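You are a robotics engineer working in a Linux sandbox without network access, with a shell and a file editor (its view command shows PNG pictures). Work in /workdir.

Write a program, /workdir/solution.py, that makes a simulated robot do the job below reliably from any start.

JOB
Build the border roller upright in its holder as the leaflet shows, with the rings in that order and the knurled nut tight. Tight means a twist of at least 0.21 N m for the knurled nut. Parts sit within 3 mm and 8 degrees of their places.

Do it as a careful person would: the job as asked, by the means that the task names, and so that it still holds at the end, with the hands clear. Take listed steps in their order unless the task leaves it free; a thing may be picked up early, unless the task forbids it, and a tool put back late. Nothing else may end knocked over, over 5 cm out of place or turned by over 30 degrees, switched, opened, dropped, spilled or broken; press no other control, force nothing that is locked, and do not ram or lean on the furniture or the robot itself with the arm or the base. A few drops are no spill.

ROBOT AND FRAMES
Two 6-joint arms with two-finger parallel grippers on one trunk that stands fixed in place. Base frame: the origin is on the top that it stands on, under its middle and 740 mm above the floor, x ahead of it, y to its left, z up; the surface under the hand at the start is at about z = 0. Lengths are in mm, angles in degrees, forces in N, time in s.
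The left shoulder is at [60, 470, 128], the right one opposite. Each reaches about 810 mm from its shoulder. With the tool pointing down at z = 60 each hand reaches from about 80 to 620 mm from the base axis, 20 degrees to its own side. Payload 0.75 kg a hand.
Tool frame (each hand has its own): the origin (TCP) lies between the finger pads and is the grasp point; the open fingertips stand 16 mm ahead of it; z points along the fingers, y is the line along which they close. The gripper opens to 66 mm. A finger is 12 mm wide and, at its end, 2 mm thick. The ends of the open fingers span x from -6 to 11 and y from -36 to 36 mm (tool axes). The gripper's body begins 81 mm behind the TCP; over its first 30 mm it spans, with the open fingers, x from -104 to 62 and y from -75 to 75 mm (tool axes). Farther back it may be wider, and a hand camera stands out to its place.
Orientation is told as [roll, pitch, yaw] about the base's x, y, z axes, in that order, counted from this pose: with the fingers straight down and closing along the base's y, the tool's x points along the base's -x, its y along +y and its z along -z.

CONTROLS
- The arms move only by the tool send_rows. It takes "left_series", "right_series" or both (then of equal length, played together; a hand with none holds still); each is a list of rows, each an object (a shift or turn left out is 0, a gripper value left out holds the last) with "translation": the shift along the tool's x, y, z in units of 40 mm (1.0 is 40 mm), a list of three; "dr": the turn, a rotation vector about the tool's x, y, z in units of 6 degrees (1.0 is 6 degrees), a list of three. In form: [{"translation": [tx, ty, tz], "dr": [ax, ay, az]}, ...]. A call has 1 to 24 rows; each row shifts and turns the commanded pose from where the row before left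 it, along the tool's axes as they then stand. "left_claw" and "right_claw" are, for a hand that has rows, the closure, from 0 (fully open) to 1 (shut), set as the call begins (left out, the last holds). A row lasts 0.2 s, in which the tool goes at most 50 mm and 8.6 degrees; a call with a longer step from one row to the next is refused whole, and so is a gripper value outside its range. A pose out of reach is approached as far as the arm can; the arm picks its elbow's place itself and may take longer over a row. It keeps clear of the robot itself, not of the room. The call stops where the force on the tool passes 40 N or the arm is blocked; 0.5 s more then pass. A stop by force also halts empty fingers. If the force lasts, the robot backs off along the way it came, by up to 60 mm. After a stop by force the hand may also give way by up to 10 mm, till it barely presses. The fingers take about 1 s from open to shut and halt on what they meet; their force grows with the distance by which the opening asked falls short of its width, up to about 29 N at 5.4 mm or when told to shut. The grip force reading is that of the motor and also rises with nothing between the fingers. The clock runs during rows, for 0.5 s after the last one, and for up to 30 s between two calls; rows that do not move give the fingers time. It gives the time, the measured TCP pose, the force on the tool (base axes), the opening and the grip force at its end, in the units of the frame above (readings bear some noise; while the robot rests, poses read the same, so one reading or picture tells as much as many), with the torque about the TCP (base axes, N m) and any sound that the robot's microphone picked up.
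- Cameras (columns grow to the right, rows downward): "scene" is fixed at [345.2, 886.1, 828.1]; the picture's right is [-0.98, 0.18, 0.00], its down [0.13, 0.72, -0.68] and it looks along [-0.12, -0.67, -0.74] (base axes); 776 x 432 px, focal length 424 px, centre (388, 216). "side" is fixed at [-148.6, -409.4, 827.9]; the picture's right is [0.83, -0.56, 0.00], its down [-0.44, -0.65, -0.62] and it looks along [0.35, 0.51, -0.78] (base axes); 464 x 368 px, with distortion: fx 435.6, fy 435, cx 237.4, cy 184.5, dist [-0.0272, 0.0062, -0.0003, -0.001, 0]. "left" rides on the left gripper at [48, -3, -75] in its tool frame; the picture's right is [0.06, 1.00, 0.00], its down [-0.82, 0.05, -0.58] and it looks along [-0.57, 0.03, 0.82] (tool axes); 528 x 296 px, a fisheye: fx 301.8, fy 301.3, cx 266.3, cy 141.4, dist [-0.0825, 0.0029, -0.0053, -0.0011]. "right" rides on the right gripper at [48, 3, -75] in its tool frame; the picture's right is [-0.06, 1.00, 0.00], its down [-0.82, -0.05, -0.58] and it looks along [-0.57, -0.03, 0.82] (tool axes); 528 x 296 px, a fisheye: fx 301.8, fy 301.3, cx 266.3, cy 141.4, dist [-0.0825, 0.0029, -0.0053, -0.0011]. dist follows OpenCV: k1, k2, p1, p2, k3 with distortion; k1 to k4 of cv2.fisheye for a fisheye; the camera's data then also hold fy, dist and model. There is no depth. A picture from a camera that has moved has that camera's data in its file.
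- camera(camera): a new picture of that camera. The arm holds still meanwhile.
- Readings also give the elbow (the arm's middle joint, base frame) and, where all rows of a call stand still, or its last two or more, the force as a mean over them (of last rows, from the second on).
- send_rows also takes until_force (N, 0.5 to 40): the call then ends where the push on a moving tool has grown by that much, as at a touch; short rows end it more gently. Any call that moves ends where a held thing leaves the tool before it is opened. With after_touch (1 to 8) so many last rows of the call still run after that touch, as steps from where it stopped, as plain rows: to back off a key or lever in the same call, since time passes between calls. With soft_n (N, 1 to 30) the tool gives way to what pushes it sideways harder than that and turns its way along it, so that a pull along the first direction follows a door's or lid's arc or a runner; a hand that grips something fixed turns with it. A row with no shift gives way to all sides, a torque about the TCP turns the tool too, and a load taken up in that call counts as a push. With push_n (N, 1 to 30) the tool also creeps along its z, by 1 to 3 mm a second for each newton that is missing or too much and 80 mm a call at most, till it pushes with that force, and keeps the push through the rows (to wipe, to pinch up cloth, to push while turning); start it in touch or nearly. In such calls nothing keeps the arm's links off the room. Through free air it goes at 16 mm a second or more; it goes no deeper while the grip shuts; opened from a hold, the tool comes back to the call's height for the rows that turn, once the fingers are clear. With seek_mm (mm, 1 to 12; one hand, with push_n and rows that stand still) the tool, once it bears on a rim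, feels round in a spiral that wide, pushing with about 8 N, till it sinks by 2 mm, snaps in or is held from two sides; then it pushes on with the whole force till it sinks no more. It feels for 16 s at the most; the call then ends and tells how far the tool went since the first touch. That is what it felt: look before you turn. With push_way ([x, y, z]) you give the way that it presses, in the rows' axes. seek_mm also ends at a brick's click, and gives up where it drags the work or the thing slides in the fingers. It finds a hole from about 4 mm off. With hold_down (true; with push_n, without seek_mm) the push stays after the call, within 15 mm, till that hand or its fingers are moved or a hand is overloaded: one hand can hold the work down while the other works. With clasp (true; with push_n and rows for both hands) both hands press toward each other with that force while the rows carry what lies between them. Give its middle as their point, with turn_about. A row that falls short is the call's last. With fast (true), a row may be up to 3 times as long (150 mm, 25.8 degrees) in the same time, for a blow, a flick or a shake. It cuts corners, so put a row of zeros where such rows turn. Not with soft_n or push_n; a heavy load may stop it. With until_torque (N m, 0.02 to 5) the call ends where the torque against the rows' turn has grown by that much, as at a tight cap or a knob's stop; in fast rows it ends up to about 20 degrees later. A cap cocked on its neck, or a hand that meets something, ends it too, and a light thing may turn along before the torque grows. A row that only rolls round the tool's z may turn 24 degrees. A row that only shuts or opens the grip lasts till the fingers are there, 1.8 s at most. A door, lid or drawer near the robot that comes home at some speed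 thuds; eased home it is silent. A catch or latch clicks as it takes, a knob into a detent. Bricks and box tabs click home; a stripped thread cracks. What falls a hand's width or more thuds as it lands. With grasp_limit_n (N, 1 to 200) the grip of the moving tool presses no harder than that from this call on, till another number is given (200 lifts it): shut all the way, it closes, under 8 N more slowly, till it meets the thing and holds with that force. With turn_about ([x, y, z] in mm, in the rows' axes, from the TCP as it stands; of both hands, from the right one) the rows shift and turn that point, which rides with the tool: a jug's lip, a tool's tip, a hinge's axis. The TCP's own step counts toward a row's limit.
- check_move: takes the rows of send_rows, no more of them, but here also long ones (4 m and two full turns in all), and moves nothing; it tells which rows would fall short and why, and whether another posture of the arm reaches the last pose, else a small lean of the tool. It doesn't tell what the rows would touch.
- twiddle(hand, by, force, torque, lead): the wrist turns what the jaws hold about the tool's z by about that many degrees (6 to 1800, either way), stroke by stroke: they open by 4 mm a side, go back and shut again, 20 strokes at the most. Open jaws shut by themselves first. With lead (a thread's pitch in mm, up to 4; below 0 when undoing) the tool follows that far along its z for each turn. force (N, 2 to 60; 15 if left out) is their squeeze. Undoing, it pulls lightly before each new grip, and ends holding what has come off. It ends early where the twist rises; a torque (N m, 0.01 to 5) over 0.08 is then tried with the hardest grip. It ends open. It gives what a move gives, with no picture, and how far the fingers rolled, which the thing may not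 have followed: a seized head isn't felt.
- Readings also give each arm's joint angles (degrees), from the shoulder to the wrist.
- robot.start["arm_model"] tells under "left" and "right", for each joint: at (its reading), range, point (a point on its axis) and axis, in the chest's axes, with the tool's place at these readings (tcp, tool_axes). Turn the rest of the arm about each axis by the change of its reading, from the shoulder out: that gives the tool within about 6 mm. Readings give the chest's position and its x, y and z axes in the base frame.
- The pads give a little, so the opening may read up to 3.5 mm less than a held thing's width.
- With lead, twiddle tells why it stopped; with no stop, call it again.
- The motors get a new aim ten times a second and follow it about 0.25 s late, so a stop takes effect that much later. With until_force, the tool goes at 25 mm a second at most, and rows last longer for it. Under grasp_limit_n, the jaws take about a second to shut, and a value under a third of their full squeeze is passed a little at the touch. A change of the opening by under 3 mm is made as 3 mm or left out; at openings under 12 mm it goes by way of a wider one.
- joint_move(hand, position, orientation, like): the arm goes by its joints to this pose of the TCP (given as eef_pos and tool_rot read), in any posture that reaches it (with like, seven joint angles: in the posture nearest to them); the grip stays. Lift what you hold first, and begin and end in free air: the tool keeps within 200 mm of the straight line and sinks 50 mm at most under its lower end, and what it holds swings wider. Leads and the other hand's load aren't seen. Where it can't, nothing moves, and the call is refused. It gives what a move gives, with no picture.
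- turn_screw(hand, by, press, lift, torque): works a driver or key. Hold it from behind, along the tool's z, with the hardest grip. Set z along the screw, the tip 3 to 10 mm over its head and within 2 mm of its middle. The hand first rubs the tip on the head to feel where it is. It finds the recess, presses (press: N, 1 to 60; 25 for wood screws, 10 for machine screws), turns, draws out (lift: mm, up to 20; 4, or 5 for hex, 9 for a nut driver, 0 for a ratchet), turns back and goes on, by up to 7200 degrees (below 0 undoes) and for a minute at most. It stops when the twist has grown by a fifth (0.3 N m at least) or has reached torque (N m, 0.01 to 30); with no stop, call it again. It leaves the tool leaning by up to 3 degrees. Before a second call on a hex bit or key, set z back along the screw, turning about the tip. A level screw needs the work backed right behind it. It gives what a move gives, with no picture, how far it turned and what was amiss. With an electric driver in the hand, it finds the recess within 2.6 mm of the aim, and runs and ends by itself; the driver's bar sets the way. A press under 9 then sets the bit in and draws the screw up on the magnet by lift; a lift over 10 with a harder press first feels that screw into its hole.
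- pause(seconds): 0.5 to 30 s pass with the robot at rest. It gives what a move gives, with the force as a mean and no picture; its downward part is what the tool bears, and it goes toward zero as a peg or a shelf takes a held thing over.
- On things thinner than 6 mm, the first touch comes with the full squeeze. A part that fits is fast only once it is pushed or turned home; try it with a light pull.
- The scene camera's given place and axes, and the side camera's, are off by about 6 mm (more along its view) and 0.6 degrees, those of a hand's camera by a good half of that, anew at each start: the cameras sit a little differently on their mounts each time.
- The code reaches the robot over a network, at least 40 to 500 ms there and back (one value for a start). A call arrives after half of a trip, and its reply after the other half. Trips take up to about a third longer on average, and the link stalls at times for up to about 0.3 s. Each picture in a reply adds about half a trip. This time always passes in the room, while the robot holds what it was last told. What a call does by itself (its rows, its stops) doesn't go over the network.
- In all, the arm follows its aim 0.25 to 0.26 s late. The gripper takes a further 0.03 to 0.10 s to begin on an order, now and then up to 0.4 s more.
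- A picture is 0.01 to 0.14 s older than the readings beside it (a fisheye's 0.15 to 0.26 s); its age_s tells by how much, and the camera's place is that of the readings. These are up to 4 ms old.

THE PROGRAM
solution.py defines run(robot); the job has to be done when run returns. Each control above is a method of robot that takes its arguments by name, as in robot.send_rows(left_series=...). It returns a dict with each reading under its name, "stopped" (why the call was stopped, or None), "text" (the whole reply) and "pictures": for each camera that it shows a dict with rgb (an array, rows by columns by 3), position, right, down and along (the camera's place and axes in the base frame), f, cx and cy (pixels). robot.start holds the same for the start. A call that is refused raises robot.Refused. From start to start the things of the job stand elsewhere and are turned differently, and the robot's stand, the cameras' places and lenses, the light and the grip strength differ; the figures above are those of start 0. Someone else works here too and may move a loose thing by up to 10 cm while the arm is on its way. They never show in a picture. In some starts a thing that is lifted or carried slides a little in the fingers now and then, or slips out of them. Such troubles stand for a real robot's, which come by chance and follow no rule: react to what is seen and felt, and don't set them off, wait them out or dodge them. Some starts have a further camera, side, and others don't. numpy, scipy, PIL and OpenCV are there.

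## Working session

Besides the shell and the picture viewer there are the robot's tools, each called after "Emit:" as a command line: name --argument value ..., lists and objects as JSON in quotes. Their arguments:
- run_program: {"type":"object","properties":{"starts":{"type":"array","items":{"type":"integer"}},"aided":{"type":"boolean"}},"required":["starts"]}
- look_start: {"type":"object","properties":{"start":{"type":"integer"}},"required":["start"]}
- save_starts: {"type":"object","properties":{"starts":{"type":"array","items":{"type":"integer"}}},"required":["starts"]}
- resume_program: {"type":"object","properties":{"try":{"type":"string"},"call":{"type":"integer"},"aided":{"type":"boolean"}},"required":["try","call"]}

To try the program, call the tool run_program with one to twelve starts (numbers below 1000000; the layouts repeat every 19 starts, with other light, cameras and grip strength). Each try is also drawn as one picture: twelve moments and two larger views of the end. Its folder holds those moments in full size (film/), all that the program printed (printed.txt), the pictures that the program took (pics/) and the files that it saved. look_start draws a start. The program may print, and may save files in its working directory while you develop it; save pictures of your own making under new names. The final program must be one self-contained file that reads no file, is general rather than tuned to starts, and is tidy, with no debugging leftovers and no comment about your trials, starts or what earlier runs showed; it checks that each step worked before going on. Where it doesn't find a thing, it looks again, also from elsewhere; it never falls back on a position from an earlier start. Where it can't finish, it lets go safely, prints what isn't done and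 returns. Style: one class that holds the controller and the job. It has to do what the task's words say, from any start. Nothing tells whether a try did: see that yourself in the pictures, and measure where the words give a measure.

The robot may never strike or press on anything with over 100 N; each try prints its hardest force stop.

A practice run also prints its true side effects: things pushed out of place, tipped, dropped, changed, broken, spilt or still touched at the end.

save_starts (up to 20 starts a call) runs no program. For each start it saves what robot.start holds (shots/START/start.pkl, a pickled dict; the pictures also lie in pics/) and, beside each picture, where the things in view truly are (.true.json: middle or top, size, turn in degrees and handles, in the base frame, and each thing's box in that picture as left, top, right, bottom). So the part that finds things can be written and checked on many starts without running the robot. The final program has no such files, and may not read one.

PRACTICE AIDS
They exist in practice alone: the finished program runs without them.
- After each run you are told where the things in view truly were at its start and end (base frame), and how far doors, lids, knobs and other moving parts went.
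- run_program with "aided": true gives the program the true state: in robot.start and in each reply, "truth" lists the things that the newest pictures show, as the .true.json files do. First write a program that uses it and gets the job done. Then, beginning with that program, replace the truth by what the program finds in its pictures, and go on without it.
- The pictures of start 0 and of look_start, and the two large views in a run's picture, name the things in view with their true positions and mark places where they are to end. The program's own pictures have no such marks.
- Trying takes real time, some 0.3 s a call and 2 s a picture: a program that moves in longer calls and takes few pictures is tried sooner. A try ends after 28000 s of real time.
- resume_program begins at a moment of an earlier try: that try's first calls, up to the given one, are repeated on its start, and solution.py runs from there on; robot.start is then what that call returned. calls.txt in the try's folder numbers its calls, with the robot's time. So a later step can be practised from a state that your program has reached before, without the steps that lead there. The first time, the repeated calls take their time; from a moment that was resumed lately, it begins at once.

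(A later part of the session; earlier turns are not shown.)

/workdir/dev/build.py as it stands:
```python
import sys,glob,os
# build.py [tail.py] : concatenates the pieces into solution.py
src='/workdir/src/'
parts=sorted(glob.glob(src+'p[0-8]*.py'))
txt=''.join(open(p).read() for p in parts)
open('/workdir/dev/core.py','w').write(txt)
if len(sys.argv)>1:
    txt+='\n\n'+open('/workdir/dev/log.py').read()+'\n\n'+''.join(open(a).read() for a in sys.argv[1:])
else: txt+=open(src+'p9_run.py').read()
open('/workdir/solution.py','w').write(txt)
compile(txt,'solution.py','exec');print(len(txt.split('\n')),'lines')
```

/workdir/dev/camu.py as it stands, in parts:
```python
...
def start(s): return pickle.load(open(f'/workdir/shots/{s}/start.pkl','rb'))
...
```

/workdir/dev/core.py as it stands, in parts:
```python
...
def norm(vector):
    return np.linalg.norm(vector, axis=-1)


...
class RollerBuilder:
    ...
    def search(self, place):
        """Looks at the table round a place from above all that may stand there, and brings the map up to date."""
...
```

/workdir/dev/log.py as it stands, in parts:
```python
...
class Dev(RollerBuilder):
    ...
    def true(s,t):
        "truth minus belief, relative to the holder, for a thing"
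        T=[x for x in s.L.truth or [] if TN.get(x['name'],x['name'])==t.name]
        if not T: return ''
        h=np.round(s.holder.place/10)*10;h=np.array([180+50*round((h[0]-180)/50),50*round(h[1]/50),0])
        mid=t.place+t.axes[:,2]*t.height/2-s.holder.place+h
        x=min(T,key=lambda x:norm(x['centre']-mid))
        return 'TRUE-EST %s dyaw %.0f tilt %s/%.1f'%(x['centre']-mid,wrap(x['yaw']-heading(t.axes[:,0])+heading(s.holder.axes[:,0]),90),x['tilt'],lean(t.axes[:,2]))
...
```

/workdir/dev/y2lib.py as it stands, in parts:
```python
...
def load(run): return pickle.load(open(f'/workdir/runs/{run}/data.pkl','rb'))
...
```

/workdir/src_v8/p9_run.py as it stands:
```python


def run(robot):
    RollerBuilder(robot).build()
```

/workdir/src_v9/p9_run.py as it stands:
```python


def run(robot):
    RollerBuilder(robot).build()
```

```bash
cd /workdir; ls shots | tr '\n' ' '; ls shots/* | head -12; ls shots/$(ls shots | head -1)/pics; python3 - <<'E'
import json,glob
f=sorted(glob.glob('/workdir/shots/*/pics/*scene*.true.json'))[0]
d=json.load(open(f))
print(type(d)); 
for t in (d if isinstance(d,list) else d.get('things',d)):
    print(json.dumps(t)[:260])
E
ls runs | tail -30
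```

```text
0 1 10 11 12 13 14 15 16 17 18 19 2 3 4 5 6 7 8 9 shots/0:
pics
start.pkl

shots/1:
pics
start.pkl

shots/10:
pics
start.pkl

000_left.json
000_left.png
000_left.true.json
000_right.json
000_right.png
000_right.true.json
000_scene.json
000_scene.png
000_scene.true.json
000_side.json
000_side.png
000_side.true.json
<class 'dict'>
{"name": "spindle", "centre": [196.0, 83.0, 79.0], "size": [30.0, 30.0, 157.0], "yaw": 65.0, "tilt": 0, "foot_top_z": [0.0, 157.0], "box": [382, 161, 393, 209]}
{"name": "end disc", "centre": [270.0, 19.0, 5.0], "size": [51.0, 51.0, 10.0], "yaw": 150.0, "tilt": 0, "foot_top_z": [0.0, 10.0], "box": [348, 186, 367, 201]}
{"name": "dot ring", "centre": [203.0, 258.0, 8.0], "size": [50.0, 50.0, 16.0], "yaw": -29.0, "tilt": 0, "foot_top_z": [0.0, 16.0], "box": [387, 245, 408, 265]}
{"name": "spacer", "centre": [514.0, -47.0, 5.0], "size": [38.0, 38.0, 10.0], "yaw": 154.0, "tilt": 0, "foot_top_z": [0.0, 10.0], "box": [266, 182, 276, 191]}
{"name": "diamond ring", "centre": [521.0, -121.0, 8.0], "size": [50.0, 50.0, 16.0], "yaw": -112.0, "tilt": 0, "foot_top_z": [0.0, 16.0], "box": [258, 163, 276, 178]}
{"name": "spacer", "centre": [416.0, 412.0, 5.0], "size": [38.0, 38.0, 10.0], "yaw": -1.0, "tilt": 0, "foot_top_z": [0.0, 10.0], "box": [305, 317, 323, 335]}
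{"name": "bar ring", "centre": [151.0, -198.0, 8.0], "size": [50.0, 50.0, 16.0], "yaw": 150.0, "tilt": 0, "foot_top_z": [0.0, 16.0], "box": [378, 135, 394, 148]}
{"name": "spacer", "centre": [178.0, 589.0, 5.0], "size": [38.0, 38.0, 10.0], "yaw": -79.0, "tilt": 0, "foot_top_z": [0.0, 10.0], "box": [434, 377, 454, 398]}
{"name": "cross ring", "centre": [397.0, 205.0, 8.0], "size": [50.0, 50.0, 16.0], "yaw": -103.0, "tilt": 0, "foot_top_z": [0.0, 16.0], "box": [306, 240, 327, 259]}
{"name": "end disc", "centre": [245.0, -78.0, 5.0], "size": [51.0, 51.0, 10.0], "yaw": -172.0, "tilt": 0, "foot_top_z": [0.0, 10.0], "box": [353, 163, 370, 177]}
{"name": "knurled nut", "centre": [326.0, -118.0, 6.0], "size": [32.0, 32.0, 12.0], "yaw": 175.0, "tilt": 0, "foot_top_z": [0.0, 13.0], "box": [327, 160, 337, 168]}
{"name": "spindle block", "centre": [360.0, 300.0, 16.0], "size": [70.0, 70.0, 32.0], "yaw": -90.0, "tilt": 0, "foot_top_z": [0.0, 32.0], "box": [318, 258, 352, 295]}
{"name": "leaflet", "centre": [575.0, 213.0, 133.0], "size": [420.0, 193.0, 265.0], "yaw": -91.0, "tilt": 0, "foot_top_z": [0.0, 265.0], "box": [160, 124, 283, 351]}
{"name": "sealed dye bottle", "centre": [650.0, -250.0, 55.0], "size": [48.0, 46.0, 110.0], "yaw": -93.0, "tilt": 0, "foot_top_z": [0.0, 110.0], "box": [211, 119, 234, 153]}
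{"name": "sealed dye bottle", "centre": [638.0, -315.0, 55.0], "size": [48.0, 46.0, 110.0], "yaw": -92.0, "tilt": 0, "foot_top_z": [0.0, 110.0], "box": [217, 107, 239, 142]}
{"name": "sealed dye bottle", "centre": [650.0, -380.0, 55.0], "size": [48.0, 46.0, 110.0], "yaw": -84.0, "tilt": 0, "foot_top_z": [0.0, 110.0], "box": [215, 96, 236, 125]}
027_start58
027_start67
028_start7771
029_start59
029_start60
029_start61
029_start62
029_start63
029_start64
029_start65
029_start66
029_start68
029_start69
029_start70
029_start71
030_start68
031_start48
031_start49
031_start50
031_start51
031_start52
031_start53
032_start48
033_start53
034_start51
035_start50
036_start48
037_start63
038_start69
039_start51
```

```bash
cd /workdir; python3 - <<'E'
import glob,re,cv2,numpy as np,json,os
runs={}
for r in sorted(glob.glob('runs/*_start*')):
    s=int(re.search(r'start(\d+)',r).group(1))
    n=len(glob.glob(r+'/pics/*.png'))
    if n>40: runs[s%19]=r
print(sorted(runs))
tiles=[]
for k in sorted(runs):
    r=runs[k]
    tj=json.load(open(f'shots/{k}/pics/000_scene.true.json'))
    th=[t for t in (tj if isinstance(tj,list) else tj['things']) if t['name']=='leaflet'][0]
    c=np.array(th['centre']); 
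    best=None
    for p in sorted(glob.glob(r+'/pics/*.png'))[:60]:
        if 'left' not in p and 'right' not in p: continue
        j=p[:-4]+'.json'
        if not os.path.exists(j): continue
        d=json.load(open(j))
        pos=np.array(d['position']); al=np.array(d['along'])
        v=c-pos; dist=np.linalg.norm(v); cs=v@al/dist
        sc=cs-dist/3000
        if best is None or sc>best[0]: best=(sc,p,d)
    sc,p,d=best
    im=cv2.imread(p)
    yaw=np.radians(th['yaw']+90)
    n=np.array([np.cos(yaw),np.sin(yaw),0]); u=np.array([np.sin(yaw),-np.cos(yaw),0])
    up=n*np.sin(np.radians(30))+np.array([0,0,np.cos(np.radians(30))])
    a,b=np.meshgrid(np.linspace(-230,230,380),np.linspace(170,-170,280))
    P=c-n*20+a[...,None]*u+b[...,None]*up
    R=np.array([d['right'],d['down'],d['along']])
    q=(P-np.array(d['position']))@R.T
    out=np.hypot(q[...,0],q[...,1]); ang=np.arctan2(out,q[...,2]); k1,k2,k3,k4=d['dist']; s2=ang*ang
    sca=ang*(1+s2*(k1+s2*(k2+s2*(k3+s2*k4))))/out
    t=cv2.remap(im,(q[...,0]*sca*d['f']+d['cx']).astype('f'),(q[...,1]*sca*d['fy']+d['cy']).astype('f'),cv2.INTER_LINEAR)
    cv2.putText(t,os.path.basename(r),(4,16),0,0.5,(0,0,255),1)
    tiles.append(t)
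while len(tiles)%5: tiles.append(np.zeros_like(tiles[0]))
cv2.imwrite('pics/leaflets_all.png',np.vstack([np.hstack(tiles[i:i+5]) for i in range(0,len(tiles),5)]))
E
```

```text
[0, 1, 2, 3, 4, 5, 6, 7, 8, 9, 10, 11, 12, 13, 14, 15, 16, 17, 18]
```

View /workdir/pics/leaflets_all.png

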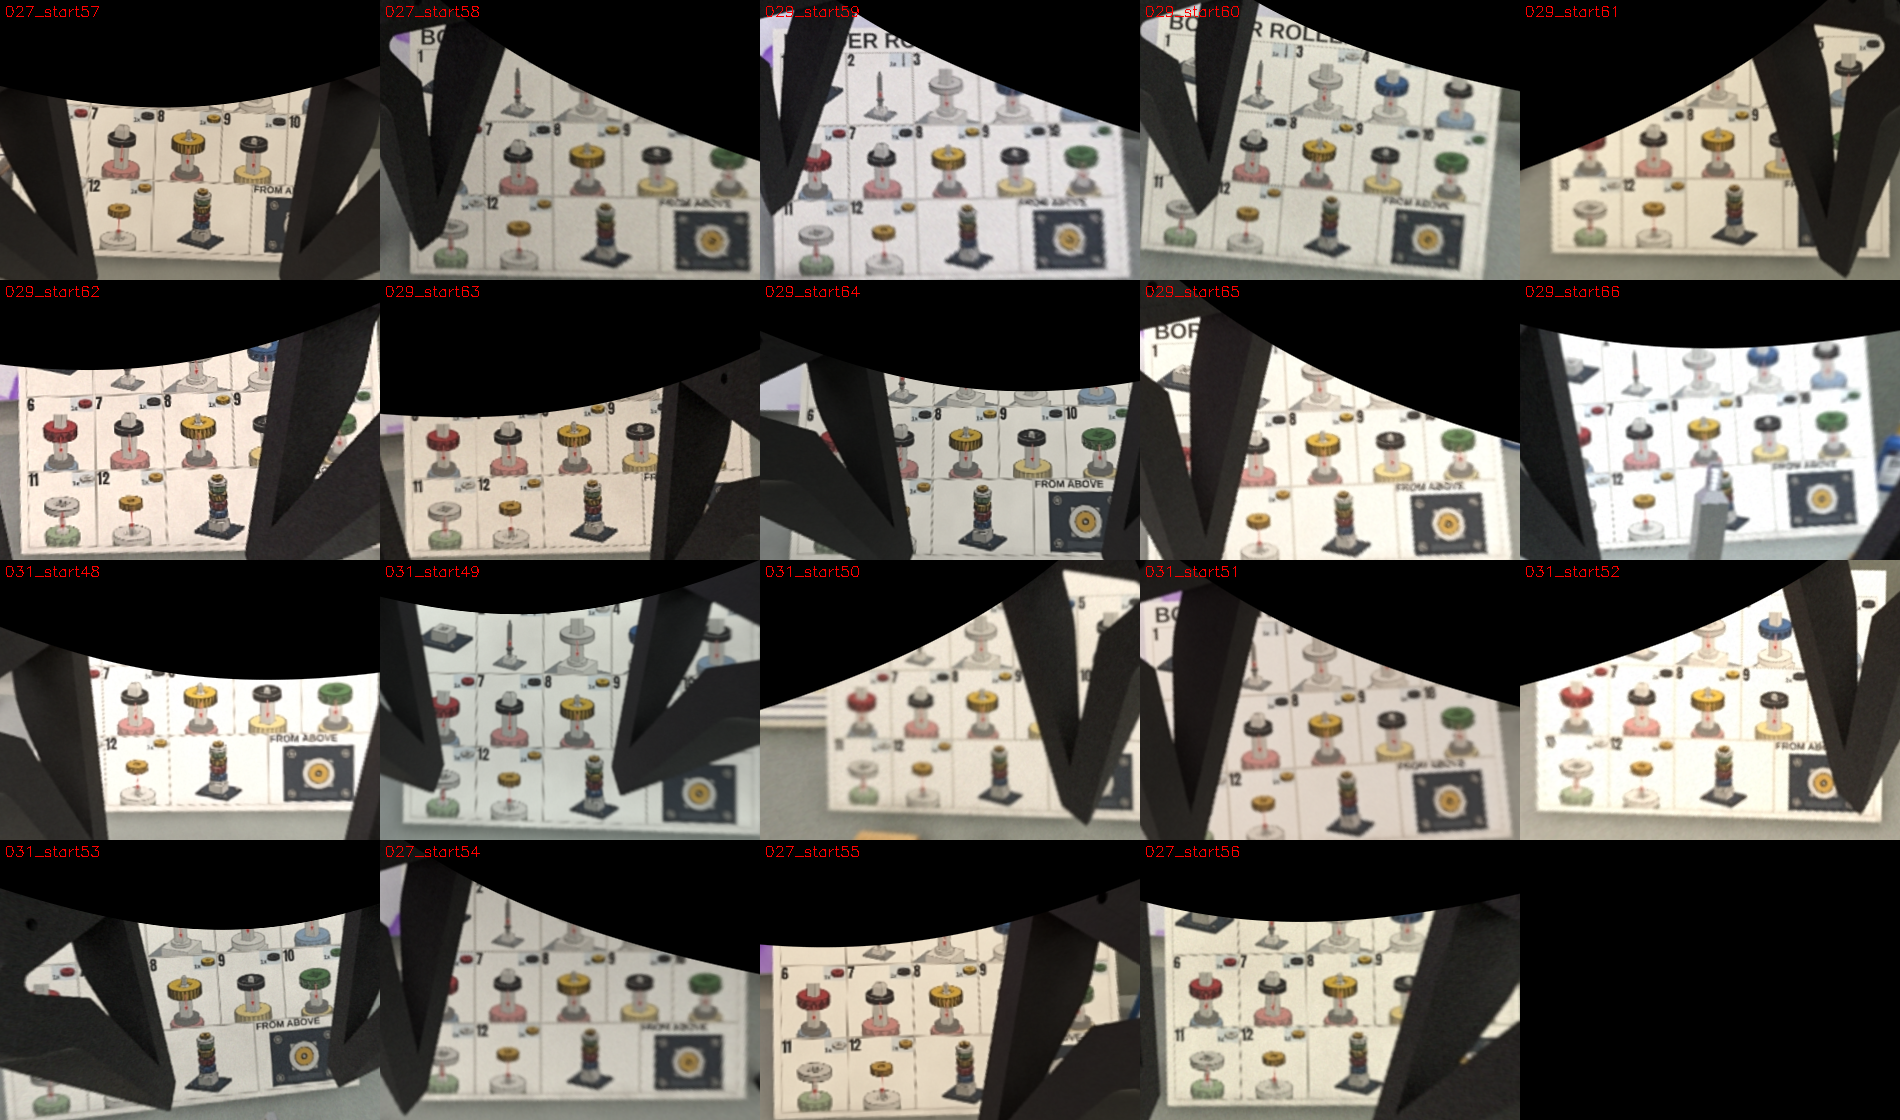

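```bash
cd /workdir/dev; cat t5.py; python3 build.py t5.py; cp -r ../src ../src_v10
```

```text
def run(robot):
    b=Dev(robot);t0=time.time()
    try: b.build()
    except Exception: b.say(traceback.format_exc());print('CRASH')
    b.say('real',time.time()-t0,'cpu',time.process_time());b.save()
1866 lines
```

Emit:
run_program --starts '[72,73,74,75,76,77,78,79,80,81,82,83]'

```text
start 72: the program ran to its end; ended at 1213 s after 629 calls; force stops 0; side effects: none; picture: runs/040_start72/film.png
truly, at the start (base frame, mm): spindle middle [343.0, -85.0, 79.0], turned 5.0 degrees; end disc middle [139.0, -38.0, 5.0], turned 13.0 degrees; dot ring middle [268.0, 329.0, 8.0], turned -163.0 degrees; spacer middle [348.0, -146.0, 5.0], turned 56.0 degrees; diamond ring middle [172.0, -235.0, 8.0], turned 65.0 degrees; spacer middle [146.0, 278.0, 5.0], turned -153.0 degrees; bar ring middle [339.0, 68.0, 8.0], turned -90.0 degrees; spacer middle [199.0, 476.0, 5.0], turned -99.0 degrees; cross ring middle [185.0, 171.0, 8.0], turned -119.0 degrees; end disc middle [325.0, -300.0, 5.0], turned -3.0 degrees; knurled nut middle [268.0, -94.0, 6.0], turned 88.0 degrees; spindle block middle [310.0, 200.0, 16.0], turned -90.0 degrees; leaflet middle [520.0, -27.0, 133.0], turned -96.0 degrees; striped fabric bolt middle [570.0, 550.0, 25.0], turned 2.0 degrees
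truly, at the end (base frame, mm): spindle middle [230.0, 50.0, 89.0], turned -3.0 degrees; end disc middle [230.0, 50.0, 45.0], turned -4.0 degrees; dot ring middle [230.0, 50.0, 58.0], turned 176.0 degrees; spacer middle [230.0, 50.0, 96.0], turned 177.0 degrees; diamond ring middle [230.0, 50.0, 83.0], turned -3.0 degrees; spacer middle [230.0, 50.0, 71.0], turned 177.0 degrees; bar ring middle [230.0, 50.0, 109.0], turned -93.0 degrees; spacer middle [230.0, 50.0, 122.0], turned 87.0 degrees; cross ring middle [230.0, 50.0, 135.0], turned -93.0 degrees; end disc middle [230.0, 50.0, 148.0], turned -5.0 degrees; knurled nut middle [230.0, 50.0, 159.0], turned 130.0 degrees; spindle block middle [310.0, 200.0, 16.0], turned -90.0 degrees; striped fabric bolt middle [570.0, 550.0, 25.0], turned 2.0 degrees; sealed dye bottle middle [588.0, -415.0, 55.0], turned -92.0 degrees

start 73: the program ran to its end; ended at 1076 s after 645 calls; force stops 0; side effects: none; picture: runs/040_start73/film.png
truly, at the start (base frame, mm): spindle middle [287.0, 328.0, 79.0], turned 87.0 degrees; end disc middle [148.0, -145.0, 5.0], turned -178.0 degrees; dot ring middle [185.0, 397.0, 8.0], turned 139.0 degrees; spacer middle [506.0, -160.0, 5.0], turned -155.0 degrees; diamond ring middle [130.0, -222.0, 8.0], turned -149.0 degrees; spacer middle [230.0, 130.0, 5.0], turned 28.0 degrees; bar ring middle [253.0, -112.0, 8.0], turned -45.0 degrees; spacer middle [375.0, 434.0, 5.0], turned 81.0 degrees; cross ring middle [433.0, 333.0, 8.0], turned -114.0 degrees; end disc middle [290.0, -228.0, 5.0], turned -163.0 degrees; knurled nut middle [374.0, -385.0, 6.0], turned 131.0 degrees; spindle block middle [360.0, 200.0, 16.0], turned -90.0 degrees; leaflet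 middle [591.0, 99.0, 133.0], turned -91.0 degrees; sealed dye bottle middle [650.0, -350.0, 55.0], turned -93.0 degrees
truly, at the end (base frame, mm): spindle middle [280.0, 50.0, 89.0], turned 87.0 degrees; end disc middle [280.0, 50.0, 149.0], turned 86.0 degrees; dot ring middle [280.0, 50.0, 58.0], turned 177.0 degrees; spacer middle [280.0, 50.0, 123.0], turned 178.0 degrees; diamond ring middle [280.0, 50.0, 84.0], turned -3.0 degrees; spacer middle [280.0, 50.0, 97.0], turned -4.0 degrees; bar ring middle [280.0, 50.0, 110.0], turned -4.0 degrees; spacer middle [280.0, 50.0, 71.0], turned -4.0 degrees; cross ring middle [280.0, 50.0, 136.0], turned 176.0 degrees; end disc middle [280.0, 50.0, 45.0], turned -94.0 degrees; knurled nut middle [280.0, 50.0, 160.0], turned 105.0 degrees; spindle block middle [360.0, 200.0, 16.0], turned -90.0 degrees

start 74: the program ran to its end; ended at 1090 s after 610 calls; force stops 0; side effects: none; picture: runs/040_start74/film.png
truly, at the start (base frame, mm): spindle middle [477.0, 326.0, 79.0], turned 12.0 degrees; end disc middle [422.0, -251.0, 5.0], turned 108.0 degrees; dot ring middle [225.0, 39.0, 8.0], turned -19.0 degrees; spacer middle [349.0, -89.0, 5.0], turned 140.0 degrees; diamond ring middle [425.0, -344.0, 8.0], turned 135.0 degrees; spacer middle [197.0, 309.0, 5.0], turned 144.0 degrees; bar ring middle [366.0, -168.0, 8.0], turned 62.0 degrees; spacer middle [360.0, 249.0, 5.0], turned -175.0 degrees; cross ring middle [407.0, 21.0, 8.0], turned 54.0 degrees; end disc middle [272.0, -216.0, 5.0], turned 128.0 degrees; knurled nut middle [526.0, -286.0, 6.0], turned 107.0 degrees; spindle block middle [410.0, 150.0, 16.0], turned -90.0 degrees; leaflet middle [634.0, -21.0, 133.0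], turned -92.0 degrees
truly, at the end (base frame, mm): spindle middle [330.0, 0.0, 89.0], turned -3.0 degrees; end disc middle [330.0, 0.0, 149.0], turned -4.0 degrees; dot ring middle [330.0, 0.0, 58.0], turned -4.0 degrees; spacer middle [330.0, 0.0, 123.0], turned -3.0 degrees; diamond ring middle [330.0, 0.0, 84.0], turned 176.0 degrees; spacer middle [330.0, 0.0, 97.0], turned -4.0 degrees; bar ring middle [330.0, 0.0, 110.0], turned 86.0 degrees; spacer middle [330.0, 0.0, 71.0], turned 175.0 degrees; cross ring middle [330.0, 0.0, 136.0], turned 86.0 degrees; end disc middle [330.0, 0.0, 45.0], turned 86.0 degrees; knurled nut middle [330.0, 0.0, 160.0], turned -35.0 degrees

start 75: the program ran to its end; ended at 1174 s after 690 calls; force stops 0; side effects: none; picture: runs/040_start75/film.png
truly, at the start (base frame, mm): spindle middle [123.0, 288.0, 79.0], turned -101.0 degrees; end disc middle [173.0, -83.0, 5.0], turned 175.0 degrees; dot ring middle [134.0, 139.0, 8.0], turned 111.0 degrees; spacer middle [260.0, -152.0, 5.0], turned 144.0 degrees; diamond ring middle [456.0, -303.0, 8.0], turned -122.0 degrees; spacer middle [412.0, 70.0, 5.0], turned 115.0 degrees; bar ring middle [351.0, -183.0, 8.0], turned 90.0 degrees; spacer middle [348.0, -22.0, 5.0], turned 23.0 degrees; cross ring middle [320.0, 294.0, 8.0], turned -171.0 degrees; end disc middle [206.0, 51.0, 5.0], turned -96.0 degrees; knurled nut middle [172.0, -322.0, 6.0], turned -87.0 degrees; spindle block middle [360.0, 200.0, 16.0], turned -90.0 degrees; leaflet middle [585.0, 71.0, 133.0], turned -80.0 degrees; sealed dye bottle middle [650.0, -350.0, 55.0], turned -93.0 degrees; sealed dye bottle middle [638.0, -415.0, 55.0], turned -92.0 degrees
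truly, at the end (base frame, mm): spindle middle [280.0, 50.0, 89.0], turned -93.0 degrees; end disc middle [280.0, 50.0, 45.0], turned 177.0 degrees; dot ring middle [280.0, 50.0, 58.0], turned 176.0 degrees; spacer middle [280.0, 50.0, 123.0], turned 175.0 degrees; diamond ring middle [280.0, 50.0, 84.0], turned 175.0 degrees; spacer middle [280.0, 50.0, 97.0], turned 85.0 degrees; bar ring middle [280.0, 50.0, 110.0], turned -5.0 degrees; spacer middle [280.0, 50.0, 71.0], turned -5.0 degrees; cross ring middle [280.0, 50.0, 135.0], turned 84.0 degrees; end disc middle [280.0, 50.0, 148.0], turned -96.0 degrees; knurled nut middle [280.0, 50.0, 160.0], turned 46.0 degrees; spindle block middle [360.0, 200.0, 16.0], turned -90.0 degrees

start 76: the program ran to its end; ended at 1416 s after 726 calls; force stops 0; side effects: none; picture: runs/040_start76/film.png
truly, at the start (base frame, mm): spindle middle [196.0, 83.0, 79.0], turned 65.0 degrees; end disc middle [270.0, 19.0, 5.0], turned 150.0 degrees; dot ring middle [203.0, 258.0, 8.0], turned -29.0 degrees; spacer middle [514.0, -47.0, 5.0], turned 154.0 degrees; diamond ring middle [521.0, -121.0, 8.0], turned -112.0 degrees; spacer middle [416.0, 412.0, 5.0], turned -1.0 degrees; bar ring middle [151.0, -198.0, 8.0], turned 150.0 degrees; spacer middle [178.0, 589.0, 5.0], turned -79.0 degrees; cross ring middle [397.0, 205.0, 8.0], turned -103.0 degrees; end disc middle [245.0, -78.0, 5.0], turned -172.0 degrees; knurled nut middle [326.0, -118.0, 6.0], turned 175.0 degrees; spindle block middle [360.0, 300.0, 16.0], turned -90.0 degrees; leaflet middle [575.0, 213.0, 133.0], turned -91.0 degrees; sealed dye bottle middle [650.0, -250.0, 55.0], turned -93.0 degrees; sealed dye bottle middle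 [638.0, -315.0, 55.0], turned -92.0 degrees
truly, at the end (base frame, mm): spindle middle [280.0, 150.0, 89.0], turned 87.0 degrees; end disc middle [280.0, 150.0, 45.0], turned 176.0 degrees; dot ring middle [280.0, 150.0, 58.0], turned -4.0 degrees; spacer middle [280.0, 150.0, 123.0], turned 175.0 degrees; diamond ring middle [280.0, 150.0, 84.0], turned -4.0 degrees; spacer middle [280.0, 150.0, 71.0], turned -94.0 degrees; bar ring middle [280.0, 150.0, 110.0], turned 85.0 degrees; spacer middle [280.0, 150.0, 97.0], turned 86.0 degrees; cross ring middle [280.0, 150.0, 135.0], turned -96.0 degrees; end disc middle [280.0, 150.0, 148.0], turned 176.0 degrees; knurled nut middle [280.0, 150.0, 160.0], turned -10.0 degrees; spindle block middle [360.0, 300.0, 16.0], turned -90.0 degrees

start 77: the program ran to its end; ended at 1260 s after 708 calls; force stops 0; side effects: none; picture: runs/040_start77/film.png
truly, at the start (base frame, mm): spindle middle [497.0, 264.0, 79.0], turned -85.0 degrees; end disc middle [257.0, -148.0, 5.0], turned 104.0 degrees; dot ring middle [89.0, 122.0, 8.0], turned -79.0 degrees; spacer middle [363.0, 121.0, 5.0], turned 80.0 degrees; diamond ring middle [379.0, -1.0, 8.0], turned 139.0 degrees; spacer middle [283.0, 275.0, 5.0], turned -27.0 degrees; bar ring middle [388.0, -111.0, 8.0], turned -155.0 degrees; spacer middle [315.0, 345.0, 5.0], turned -83.0 degrees; cross ring middle [190.0, 20.0, 8.0], turned 14.0 degrees; end disc middle [220.0, -337.0, 5.0], turned 82.0 degrees; knurled nut middle [333.0, -220.0, 6.0], turned 138.0 degrees; spindle block middle [360.0, 200.0, 16.0], turned -90.0 degrees; leaflet middle [574.0, 3.0, 133.0], turned -87.0 degrees; sealed dye bottle middle [650.0, -350.0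, 55.0], turned -93.0 degrees
truly, at the end (base frame, mm): spindle middle [280.0, 50.0, 89.0], turned -93.0 degrees; end disc middle [280.0, 50.0, 45.0], turned -4.0 degrees; dot ring middle [280.0, 50.0, 58.0], turned -94.0 degrees; spacer middle [280.0, 50.0, 122.0], turned 86.0 degrees; diamond ring middle [280.0, 50.0, 84.0], turned 86.0 degrees; spacer middle [280.0, 50.0, 71.0], turned -94.0 degrees; bar ring middle [280.0, 50.0, 109.0], turned -4.0 degrees; spacer middle [280.0, 50.0, 97.0], turned -94.0 degrees; cross ring middle [280.0, 50.0, 135.0], turned -4.0 degrees; end disc middle [280.0, 50.0, 148.0], turned -5.0 degrees; knurled nut middle [280.0, 50.0, 160.0], turned -66.0 degrees; spindle block middle [360.0, 200.0, 16.0], turned -90.0 degrees

start 78: the program ran to its end; ended at 1079 s after 640 calls; force stops 0; side effects: none; picture: runs/040_start78/film.png
truly, at the start (base frame, mm): spindle middle [169.0, 97.0, 79.0], turned -65.0 degrees; end disc middle [391.0, -291.0, 5.0], turned -13.0 degrees; dot ring middle [332.0, 457.0, 8.0], turned -93.0 degrees; spacer middle [153.0, -202.0, 5.0], turned -167.0 degrees; diamond ring middle [258.0, 1.0, 8.0], turned -9.0 degrees; spacer middle [399.0, 377.0, 5.0], turned 102.0 degrees; bar ring middle [424.0, -200.0, 8.0], turned -4.0 degrees; spacer middle [256.0, 376.0, 5.0], turned 118.0 degrees; cross ring middle [138.0, 360.0, 8.0], turned -19.0 degrees; end disc middle [257.0, -140.0, 5.0], turned 74.0 degrees; knurled nut middle [371.0, 49.0, 6.0], turned 110.0 degrees; sealed dye bottle middle [638.0, -495.0, 55.0], turned -99.0 degrees; sealed dye bottle middle [650.0, -430.0, 55.0], turned -84.0 degrees; sealed dye bottle middle [638.0, -365.0, 55.0], turned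 -92.0 degrees; spindle block middle [360.0, 250.0, 16.0], turned -90.0 degrees; sealed dye bottle middle [650.0, -300.0, 55.0], turned -93.0 degrees
truly, at the end (base frame, mm): spindle middle [280.0, 100.0, 89.0], turned -93.0 degrees; end disc middle [280.0, 100.0, 148.0], turned -5.0 degrees; dot ring middle [280.0, 100.0, 58.0], turned 176.0 degrees; spacer middle [280.0, 100.0, 123.0], turned 85.0 degrees; diamond ring middle [280.0, 100.0, 84.0], turned -4.0 degrees; spacer middle [280.0, 100.0, 71.0], turned 86.0 degrees; bar ring middle [280.0, 100.0, 110.0], turned 86.0 degrees; spacer middle [280.0, 100.0, 97.0], turned -4.0 degrees; cross ring middle [280.0, 100.0, 136.0], turned -5.0 degrees; end disc middle [280.0, 100.0, 45.0], turned 86.0 degrees; knurled nut middle [280.0, 100.0, 160.0], turned 34.0 degrees; spindle block middle [360.0, 250.0, 16.0], turned -90.0 degrees

start 79: the program ran to its end; ended at 1363 s after 727 calls; force stops 0; side effects: none; picture: runs/040_start79/film.png
truly, at the start (base frame, mm): spindle middle [115.0, 53.0, 79.0], turned -87.0 degrees; end disc middle [63.0, -194.0, 5.0], turned 115.0 degrees; dot ring middle [112.0, 304.0, 8.0], turned -133.0 degrees; spacer middle [94.0, 123.0, 5.0], turned 89.0 degrees; diamond ring middle [158.0, -80.0, 8.0], turned 161.0 degrees; spacer middle [319.0, 115.0, 5.0], turned -149.0 degrees; bar ring middle [284.0, -27.0, 8.0], turned 42.0 degrees; spacer middle [268.0, 453.0, 5.0], turned -89.0 degrees; cross ring middle [310.0, 372.0, 8.0], turned 22.0 degrees; end disc middle [319.0, -175.0, 5.0], turned -111.0 degrees; knurled nut middle [403.0, -315.0, 6.0], turned -158.0 degrees; leaflet middle [509.0, 159.0, 133.0], turned -90.0 degrees;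 spindle block middle [310.0, 250.0, 16.0], turned -90.0 degrees; striped fabric bolt middle [570.0, 600.0, 25.0], turned 2.0 degrees; sealed dye bottle middle [600.0, -300.0, 55.0], turned -93.0 degrees; sealed dye bottle middle [588.0, -365.0, 55.0], turned -92.0 degrees
truly, at the end (base frame, mm): spindle middle [230.0, 100.0, 89.0], turned -93.0 degrees; end disc middle [230.0, 100.0, 45.0], turned -94.0 degrees; dot ring middle [230.0, 100.0, 58.0], turned 176.0 degrees; spacer middle [230.0, 100.0, 71.0], turned 86.0 degrees; diamond ring middle [230.0, 100.0, 84.0], turned 176.0 degrees; spacer middle [230.0, 100.0, 97.0], turned 176.0 degrees; bar ring middle [230.0, 100.0, 110.0], turned -5.0 degrees; spacer middle [230.0, 100.0, 123.0], turned 175.0 degrees; cross ring middle [230.0, 100.0, 136.0], turned -5.0 degrees; end disc middle [230.0, 100.0, 149.0], turned 173.0 degrees; knurled nut middle [230.0, 100.0, 160.0], turned 157.0 degrees; spindle block middle [310.0, 250.0, 16.0], turned -90.0 degrees; sealed dye bottle middle [588.0, -495.0, 55.0], turned -99.0 degrees; sealed dye bottle middle [600.0, -430.0, 55.0], turned -84.0 degrees

start 80: the program ran to its end; ended at 1345 s after 760 calls; force stops 0; side effects: none; picture: runs/040_start80/film.png
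truly, at the start (base frame, mm): spindle middle [428.0, 307.0, 79.0], turned -70.0 degrees; end disc middle [139.0, -118.0, 5.0], turned -52.0 degrees; dot ring middle [121.0, 141.0, 8.0], turned -141.0 degrees; spacer middle [323.0, -374.0, 5.0], turned -78.0 degrees; diamond ring middle [358.0, -174.0, 8.0], turned 35.0 degrees; spacer middle [470.0, 237.0, 5.0], turned 69.0 degrees; bar ring middle [468.0, -392.0, 8.0], turned 74.0 degrees; spacer middle [210.0, 212.0, 5.0], turned 114.0 degrees; cross ring middle [210.0, 310.0, 8.0], turned -88.0 degrees; end disc middle [401.0, -263.0, 5.0], turned -76.0 degrees; knurled nut middle [547.0, -295.0, 6.0], turned 10.0 degrees; spindle block middle [410.0, 150.0, 16.0], turned -90.0 degrees; leaflet middle [610.0, -30.0, 133.0], turned -91.0 degrees
truly, at the end (base frame, mm): spindle middle [330.0, 0.0, 89.0], turned -93.0 degrees; end disc middle [330.0, 0.0, 45.0], turned -94.0 degrees; dot ring middle [330.0, 0.0, 58.0], turned -4.0 degrees; spacer middle [330.0, 0.0, 123.0], turned -94.0 degrees; diamond ring middle [330.0, 0.0, 84.0], turned 176.0 degrees; spacer middle [330.0, 0.0, 97.0], turned -4.0 degrees; bar ring middle [330.0, 0.0, 110.0], turned -95.0 degrees; spacer middle [330.0, 0.0, 71.0], turned -4.0 degrees; cross ring middle [330.0, 0.0, 135.0], turned 176.0 degrees; end disc middle [330.0, 0.0, 148.0], turned 85.0 degrees; knurled nut middle [330.0, 0.0, 160.0], turned -9.0 degrees

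start 81: the program ran to its end; ended at 1408 s after 778 calls; force stops 0; side effects: none; picture: runs/040_start81/film.png
truly, at the start (base frame, mm): spindle middle [310.0, 125.0, 79.0], turned 0.0 degrees; end disc middle [251.0, 207.0, 5.0], turned 157.0 degrees; dot ring middle [327.0, -50.0, 8.0], turned -59.0 degrees; spacer middle [403.0, -29.0, 5.0], turned -144.0 degrees; diamond ring middle [282.0, -370.0, 8.0], turned -27.0 degrees; spacer middle [221.0, 300.0, 5.0], turned -108.0 degrees; bar ring middle [416.0, -157.0, 8.0], turned 164.0 degrees; spacer middle [221.0, 374.0, 5.0], turned -46.0 degrees; cross ring middle [493.0, 404.0, 8.0], turned -21.0 degrees; end disc middle [262.0, -188.0, 5.0], turned -29.0 degrees; knurled nut middle [21.0, -187.0, 6.0], turned -163.0 degrees; spindle block middle [360.0, 200.0, 16.0], turned -90.0 degrees; leaflet middle [574.0, 36.0, 133.0], turned -94.0 degrees; sealed dye bottle middle [650.0, -350.0, 55.0], turned -93.0 degrees
truly, at the end (base frame, mm): spindle middle [280.0, 50.0, 89.0], turned -3.0 degrees; end disc middle [280.0, 50.0, 45.0], turned 177.0 degrees; dot ring middle [280.0, 50.0, 58.0], turned -94.0 degrees; spacer middle [280.0, 50.0, 71.0], turned 176.0 degrees; diamond ring middle [280.0, 50.0, 84.0], turned 86.0 degrees; spacer middle [280.0, 50.0, 122.0], turned 176.0 degrees; bar ring middle [280.0, 50.0, 109.0], turned 176.0 degrees; spacer middle [280.0, 50.0, 97.0], turned -4.0 degrees; cross ring middle [280.0, 50.0, 135.0], turned -94.0 degrees; end disc middle [280.0, 50.0, 148.0], turned 86.0 degrees; knurled nut middle [280.0, 50.0, 160.0], turned -146.0 degrees; spindle block middle [360.0, 200.0, 16.0], turned -90.0 degrees

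start 82: the program ran to its end; ended at 1398 s after 718 calls; force stops 0; side effects: none; picture: runs/040_start82/film.png
truly, at the start (base frame, mm): spindle middle [305.0, -158.0, 17.0], turned -90.0 degrees; end disc middle [124.0, 81.0, 5.0], turned 162.0 degrees; dot ring middle [263.0, 329.0, 8.0], turned -100.0 degrees; spacer middle [304.0, -161.0, 5.0], turned 92.0 degrees; diamond ring middle [259.0, -230.0, 8.0], turned -119.0 degrees; spacer middle [424.0, -94.0, 5.0], turned 3.0 degrees; bar ring middle [396.0, -165.0, 8.0], turned -7.0 degrees; spacer middle [267.0, 185.0, 5.0], turned 27.0 degrees; cross ring middle [444.0, 13.0, 8.0], turned 54.0 degrees; end disc middle [393.0, -248.0, 5.0], turned -91.0 degrees; knurled nut middle [471.0, -314.0, 6.0], turned 82.0 degrees; spindle block middle [410.0, 150.0, 16.0], turned -90.0 degrees; leaflet middle [631.0, 33.0, 133.0], turned -101.0 degrees; sealed dye bottle middle [700.0, -400.0, 55.0], turned -93.0 degrees; sealed dye bottle middle [688.0, -465.0, 55.0], turned -92.0 degrees
truly, at the end (base frame, mm): spindle middle [330.0, 0.0, 89.0], turned 87.0 degrees; end disc middle [330.0, 0.0, 45.0], turned 86.0 degrees; dot ring middle [330.0, 0.0, 58.0], turned -4.0 degrees; spacer middle [330.0, 0.0, 122.0], turned 175.0 degrees; diamond ring middle [330.0, 0.0, 84.0], turned -94.0 degrees; spacer middle [330.0, 0.0, 71.0], turned 85.0 degrees; bar ring middle [330.0, 0.0, 109.0], turned -5.0 degrees; spacer middle [330.0, 0.0, 97.0], turned -94.0 degrees; cross ring middle [330.0, 0.0, 135.0], turned 85.0 degrees; end disc middle [330.0, 0.0, 148.0], turned -5.0 degrees; knurled nut middle [330.0, 0.0, 160.0], turned 89.0 degrees

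start 83: the program ran to its end; ended at 1230 s after 712 calls; force stops 0; side effects: none; picture: runs/040_start83/film.png
truly, at the start (base frame, mm): spindle middle [225.0, 161.0, 79.0], turned -116.0 degrees; end disc middle [331.0, -168.0, 5.0], turned -66.0 degrees; dot ring middle [121.0, 246.0, 8.0], turned 132.0 degrees; spacer middle [170.0, -195.0, 5.0], turned -85.0 degrees; diamond ring middle [187.0, -299.0, 8.0], turned -24.0 degrees; spacer middle [184.0, 19.0, 5.0], turned -140.0 degrees; bar ring middle [396.0, 97.0, 8.0], turned -147.0 degrees; spacer middle [273.0, 409.0, 5.0], turned -105.0 degrees; cross ring middle [209.0, 271.0, 8.0], turned -103.0 degrees; end disc middle [81.0, -88.0, 5.0], turned 43.0 degrees; knurled nut middle [402.0, -318.0, 6.0], turned 110.0 degrees; spindle block middle [360.0, 200.0, 16.0], turned -90.0 degrees; leaflet middle [567.0, -29.0, 133.0], turned -88.0 degrees; sealed dye bottle middle [650.0, -350.0, 55.0], turned -93.0 degrees
truly, at the end (base frame, mm): spindle middle [280.0, 50.0, 89.0], turned -93.0 degrees; end disc middle [280.0, 50.0, 148.0], turned -96.0 degrees; dot ring middle [280.0, 50.0, 58.0], turned 176.0 degrees; spacer middle [280.0, 50.0, 122.0], turned 174.0 degrees; diamond ring middle [280.0, 50.0, 84.0], turned 175.0 degrees; spacer middle [280.0, 50.0, 71.0], turned -95.0 degrees; bar ring middle [280.0, 50.0, 110.0], turned 175.0 degrees; spacer middle [280.0, 50.0, 97.0], turned -95.0 degrees; cross ring middle [280.0, 50.0, 135.0], turned -96.0 degrees; end disc middle [280.0, 50.0, 45.0], turned 88.0 degrees; knurled nut middle [280.0, 50.0, 160.0], turned 37.0 degrees; spindle block middle [360.0, 200.0, 16.0], turned -90.0 degrees
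```

```bash
cd /workdir; ls runs/040_start72; cat dev/nt.sh; for s in 72 73 74 75 76 77 78 79 80 81 82 83; do echo "== $s"; cat runs/040_start$s/printed.txt | head -5; grep -i -E "stroke|tighten|thud|slip" runs/040_start$s/notes.txt | cut -c1-150 | tail -14; done
```

```text
calls.txt
data.pkl
film
film.png
notes.txt
pics
printed.txt
solution.py
#!/bin/bash
# short notes
grep -v -E " lower | settle |lowest_reach|pick True|thread True| twist | regrip True| stroke |hover True|measure_held True|confirm True" /workdir/runs/$1/notes.txt | cut -c1-${2:-150}
== 72
[464|83]    stroke (0.04,False)
[482|83]    stroke (0.01,False)
[499|83]    stroke (0.04,False)
[522|83]    stroke (0.04,False)
[536|83]    stroke (0.03,False)
[554|83]    stroke (0.06,False)
[568|83]    stroke (0.05,False)
[578|83]    stroke (0.09,True)
[601|83]    stroke (0.37,False)
[620|83]    stroke (0.35,False)
[620|83]   tighten (8,0.37)
== 73
[477|85]    stroke (0.04,False)
[490|85]    stroke (0.05,False)
[505|85]    stroke (0.02,False)
[518|85]    stroke (0.01,False)
[531|85]    stroke (0.04,False)
[544|85]    stroke (0.04,False)
[558|85]    stroke (0.06,False)
[585|85]    stroke (0.21,True)
[605|85]    stroke (0.24,True)
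[619|85]    stroke (0.19,True)
[628|85]    stroke (0.32,False)
[637|85]    stroke (0.30,False)
[637|85]   tighten (7,0.32)
== 74
[480|83]    stroke (0.07,False)
[493|83]    stroke (0.02,False)
[506|83]    stroke (0.02,False)
[524|83]    stroke (0.04,False)
[542|83]    stroke (0.06,False)
[554|83]    stroke (0.03,False)
[568|83]    stroke (0.03,False)
[581|83]    stroke (0.32,False)
[601|83]    stroke (0.39,False)
[601|83]   tighten (7,0.39)
== 75
[513|88]    stroke (0.03,False)
[528|88]    stroke (0.03,False)
[546|88]    stroke (0.05,False)
[560|88]    stroke (0.01,False)
[573|88]    stroke (0.04,False)
[589|88]    stroke (0.02,False)
[605|88]    stroke (0.03,False)
[642|88]    stroke (0.34,False)
[682|88]    stroke (0.33,True)
[682|88]   tighten (7,0.34)
== 76
[544|93]    stroke (0.02,False)
[556|93]    stroke (0.04,False)
[568|93]    stroke (0.03,False)
[583|93]    stroke (0.00,False)
[598|93]    stroke (0.02,False)
[611|93]    stroke (0.03,False)
[624|93]    stroke (0.05,False)
[670|93]    stroke (0.32,False)
[704|93]    stroke (0.29,True)
[718|93]    stroke (0.35,False)
[718|93]   tighten (7,0.35)
== 77
[492|85]    stroke (0.05,False)
[505|85]    stroke (0.02,False)
[518|85]    stroke (0.01,False)
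[531|85]    stroke (0.03,False)
[545|85]    stroke (0.02,False)
[557|85]    stroke (0.02,False)
[574|85]    stroke (0.03,False)
[629|85]    stroke (0.30,False)
[681|85]    stroke (0.25,True)
[700|85]    stroke (0.34,False)
[700|85]   tighten (7,0.34)
== 78
[488|85]    stroke (0.02,False)
[500|85]    stroke (0.04,False)
[513|85]    stroke (0.03,False)
[526|85]    stroke (0.03,False)
[539|85]    stroke (0.05,False)
[556|85]    stroke (0.01,False)
[570|85]    stroke (0.07,False)
[617|85]    stroke (0.31,False)
[632|85]    stroke (0.33,False)
[632|85]   tighten (7,0.33)
== 79
[512|91]    stroke (0.00,False)
[526|91]    stroke (0.03,False)
[538|91]    stroke (0.01,False)
[551|91]    stroke (0.03,False)
[564|91]    stroke (0.03,False)
[577|91]    stroke (0.03,False)
[591|91]    stroke (0.05,False)
[608|91]    stroke (0.07,False)
[628|91]    stroke (0.21,True)
[672|91]    stroke (0.29,True)
[691|91]    stroke (0.38,False)
[709|91]    stroke (0.34,False)
[709|91]   tighten (8,0.38)
== 80
[579|95]    stroke (0.03,False)
[592|95]    stroke (0.04,False)
[607|95]    stroke (0.03,False)
[622|95]    stroke (0.02,False)
[641|95]    stroke (0.03,False)
[653|95]    stroke (0.04,False)
[677|95]    stroke (0.03,False)
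[714|95]    stroke (0.32,False)
[752|95]    stroke (0.31,False)
[752|95]   tighten (7,0.32)
== 81
[560|90]    stroke (0.04,False)
[572|90]    stroke (0.03,False)
[585|90]    stroke (0.02,False)
[598|90]    stroke (0.05,False)
[636|90]    stroke (0.20,True)
[655|90]    stroke (0.21,True)
[689|90]    stroke (0.20,True)
[699|90]    stroke (0.20,True)
[716|90]    stroke (0.24,True)
[732|90]    stroke (0.19,True)
[745|90]    stroke (0.24,False)
[761|90]    stroke (0.21,True)
[770|90]    stroke (0.26,False)
[770|90]   tighten (7,0.26)
== 82
[573|96]    stroke (0.05,False)
[586|96]    stroke (0.03,False)
[599|96]    stroke (0.01,False)
[612|96]    stroke (0.04,False)
[626|96]    stroke (0.03,False)
[639|96]    stroke (0.03,False)
[652|96]    stroke (0.03,False)
[700|96]    stroke (0.31,False)
[709|96]    stroke (0.30,False)
[709|96]   tighten (7,0.31)
== 83
[523|90]    stroke (0.06,False)
[537|90]    stroke (0.04,False)
[551|90]    stroke (0.01,False)
[564|90]    stroke (0.01,False)
[578|90]    stroke (0.04,False)
[596|90]    stroke (0.02,False)
[614|90]    stroke (0.05,False)
[645|90]    stroke (0.23,True)
[694|90]    stroke (0.30,False)
[704|90]    stroke (0.32,False)
[704|90]   tighten (7,0.32)
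```

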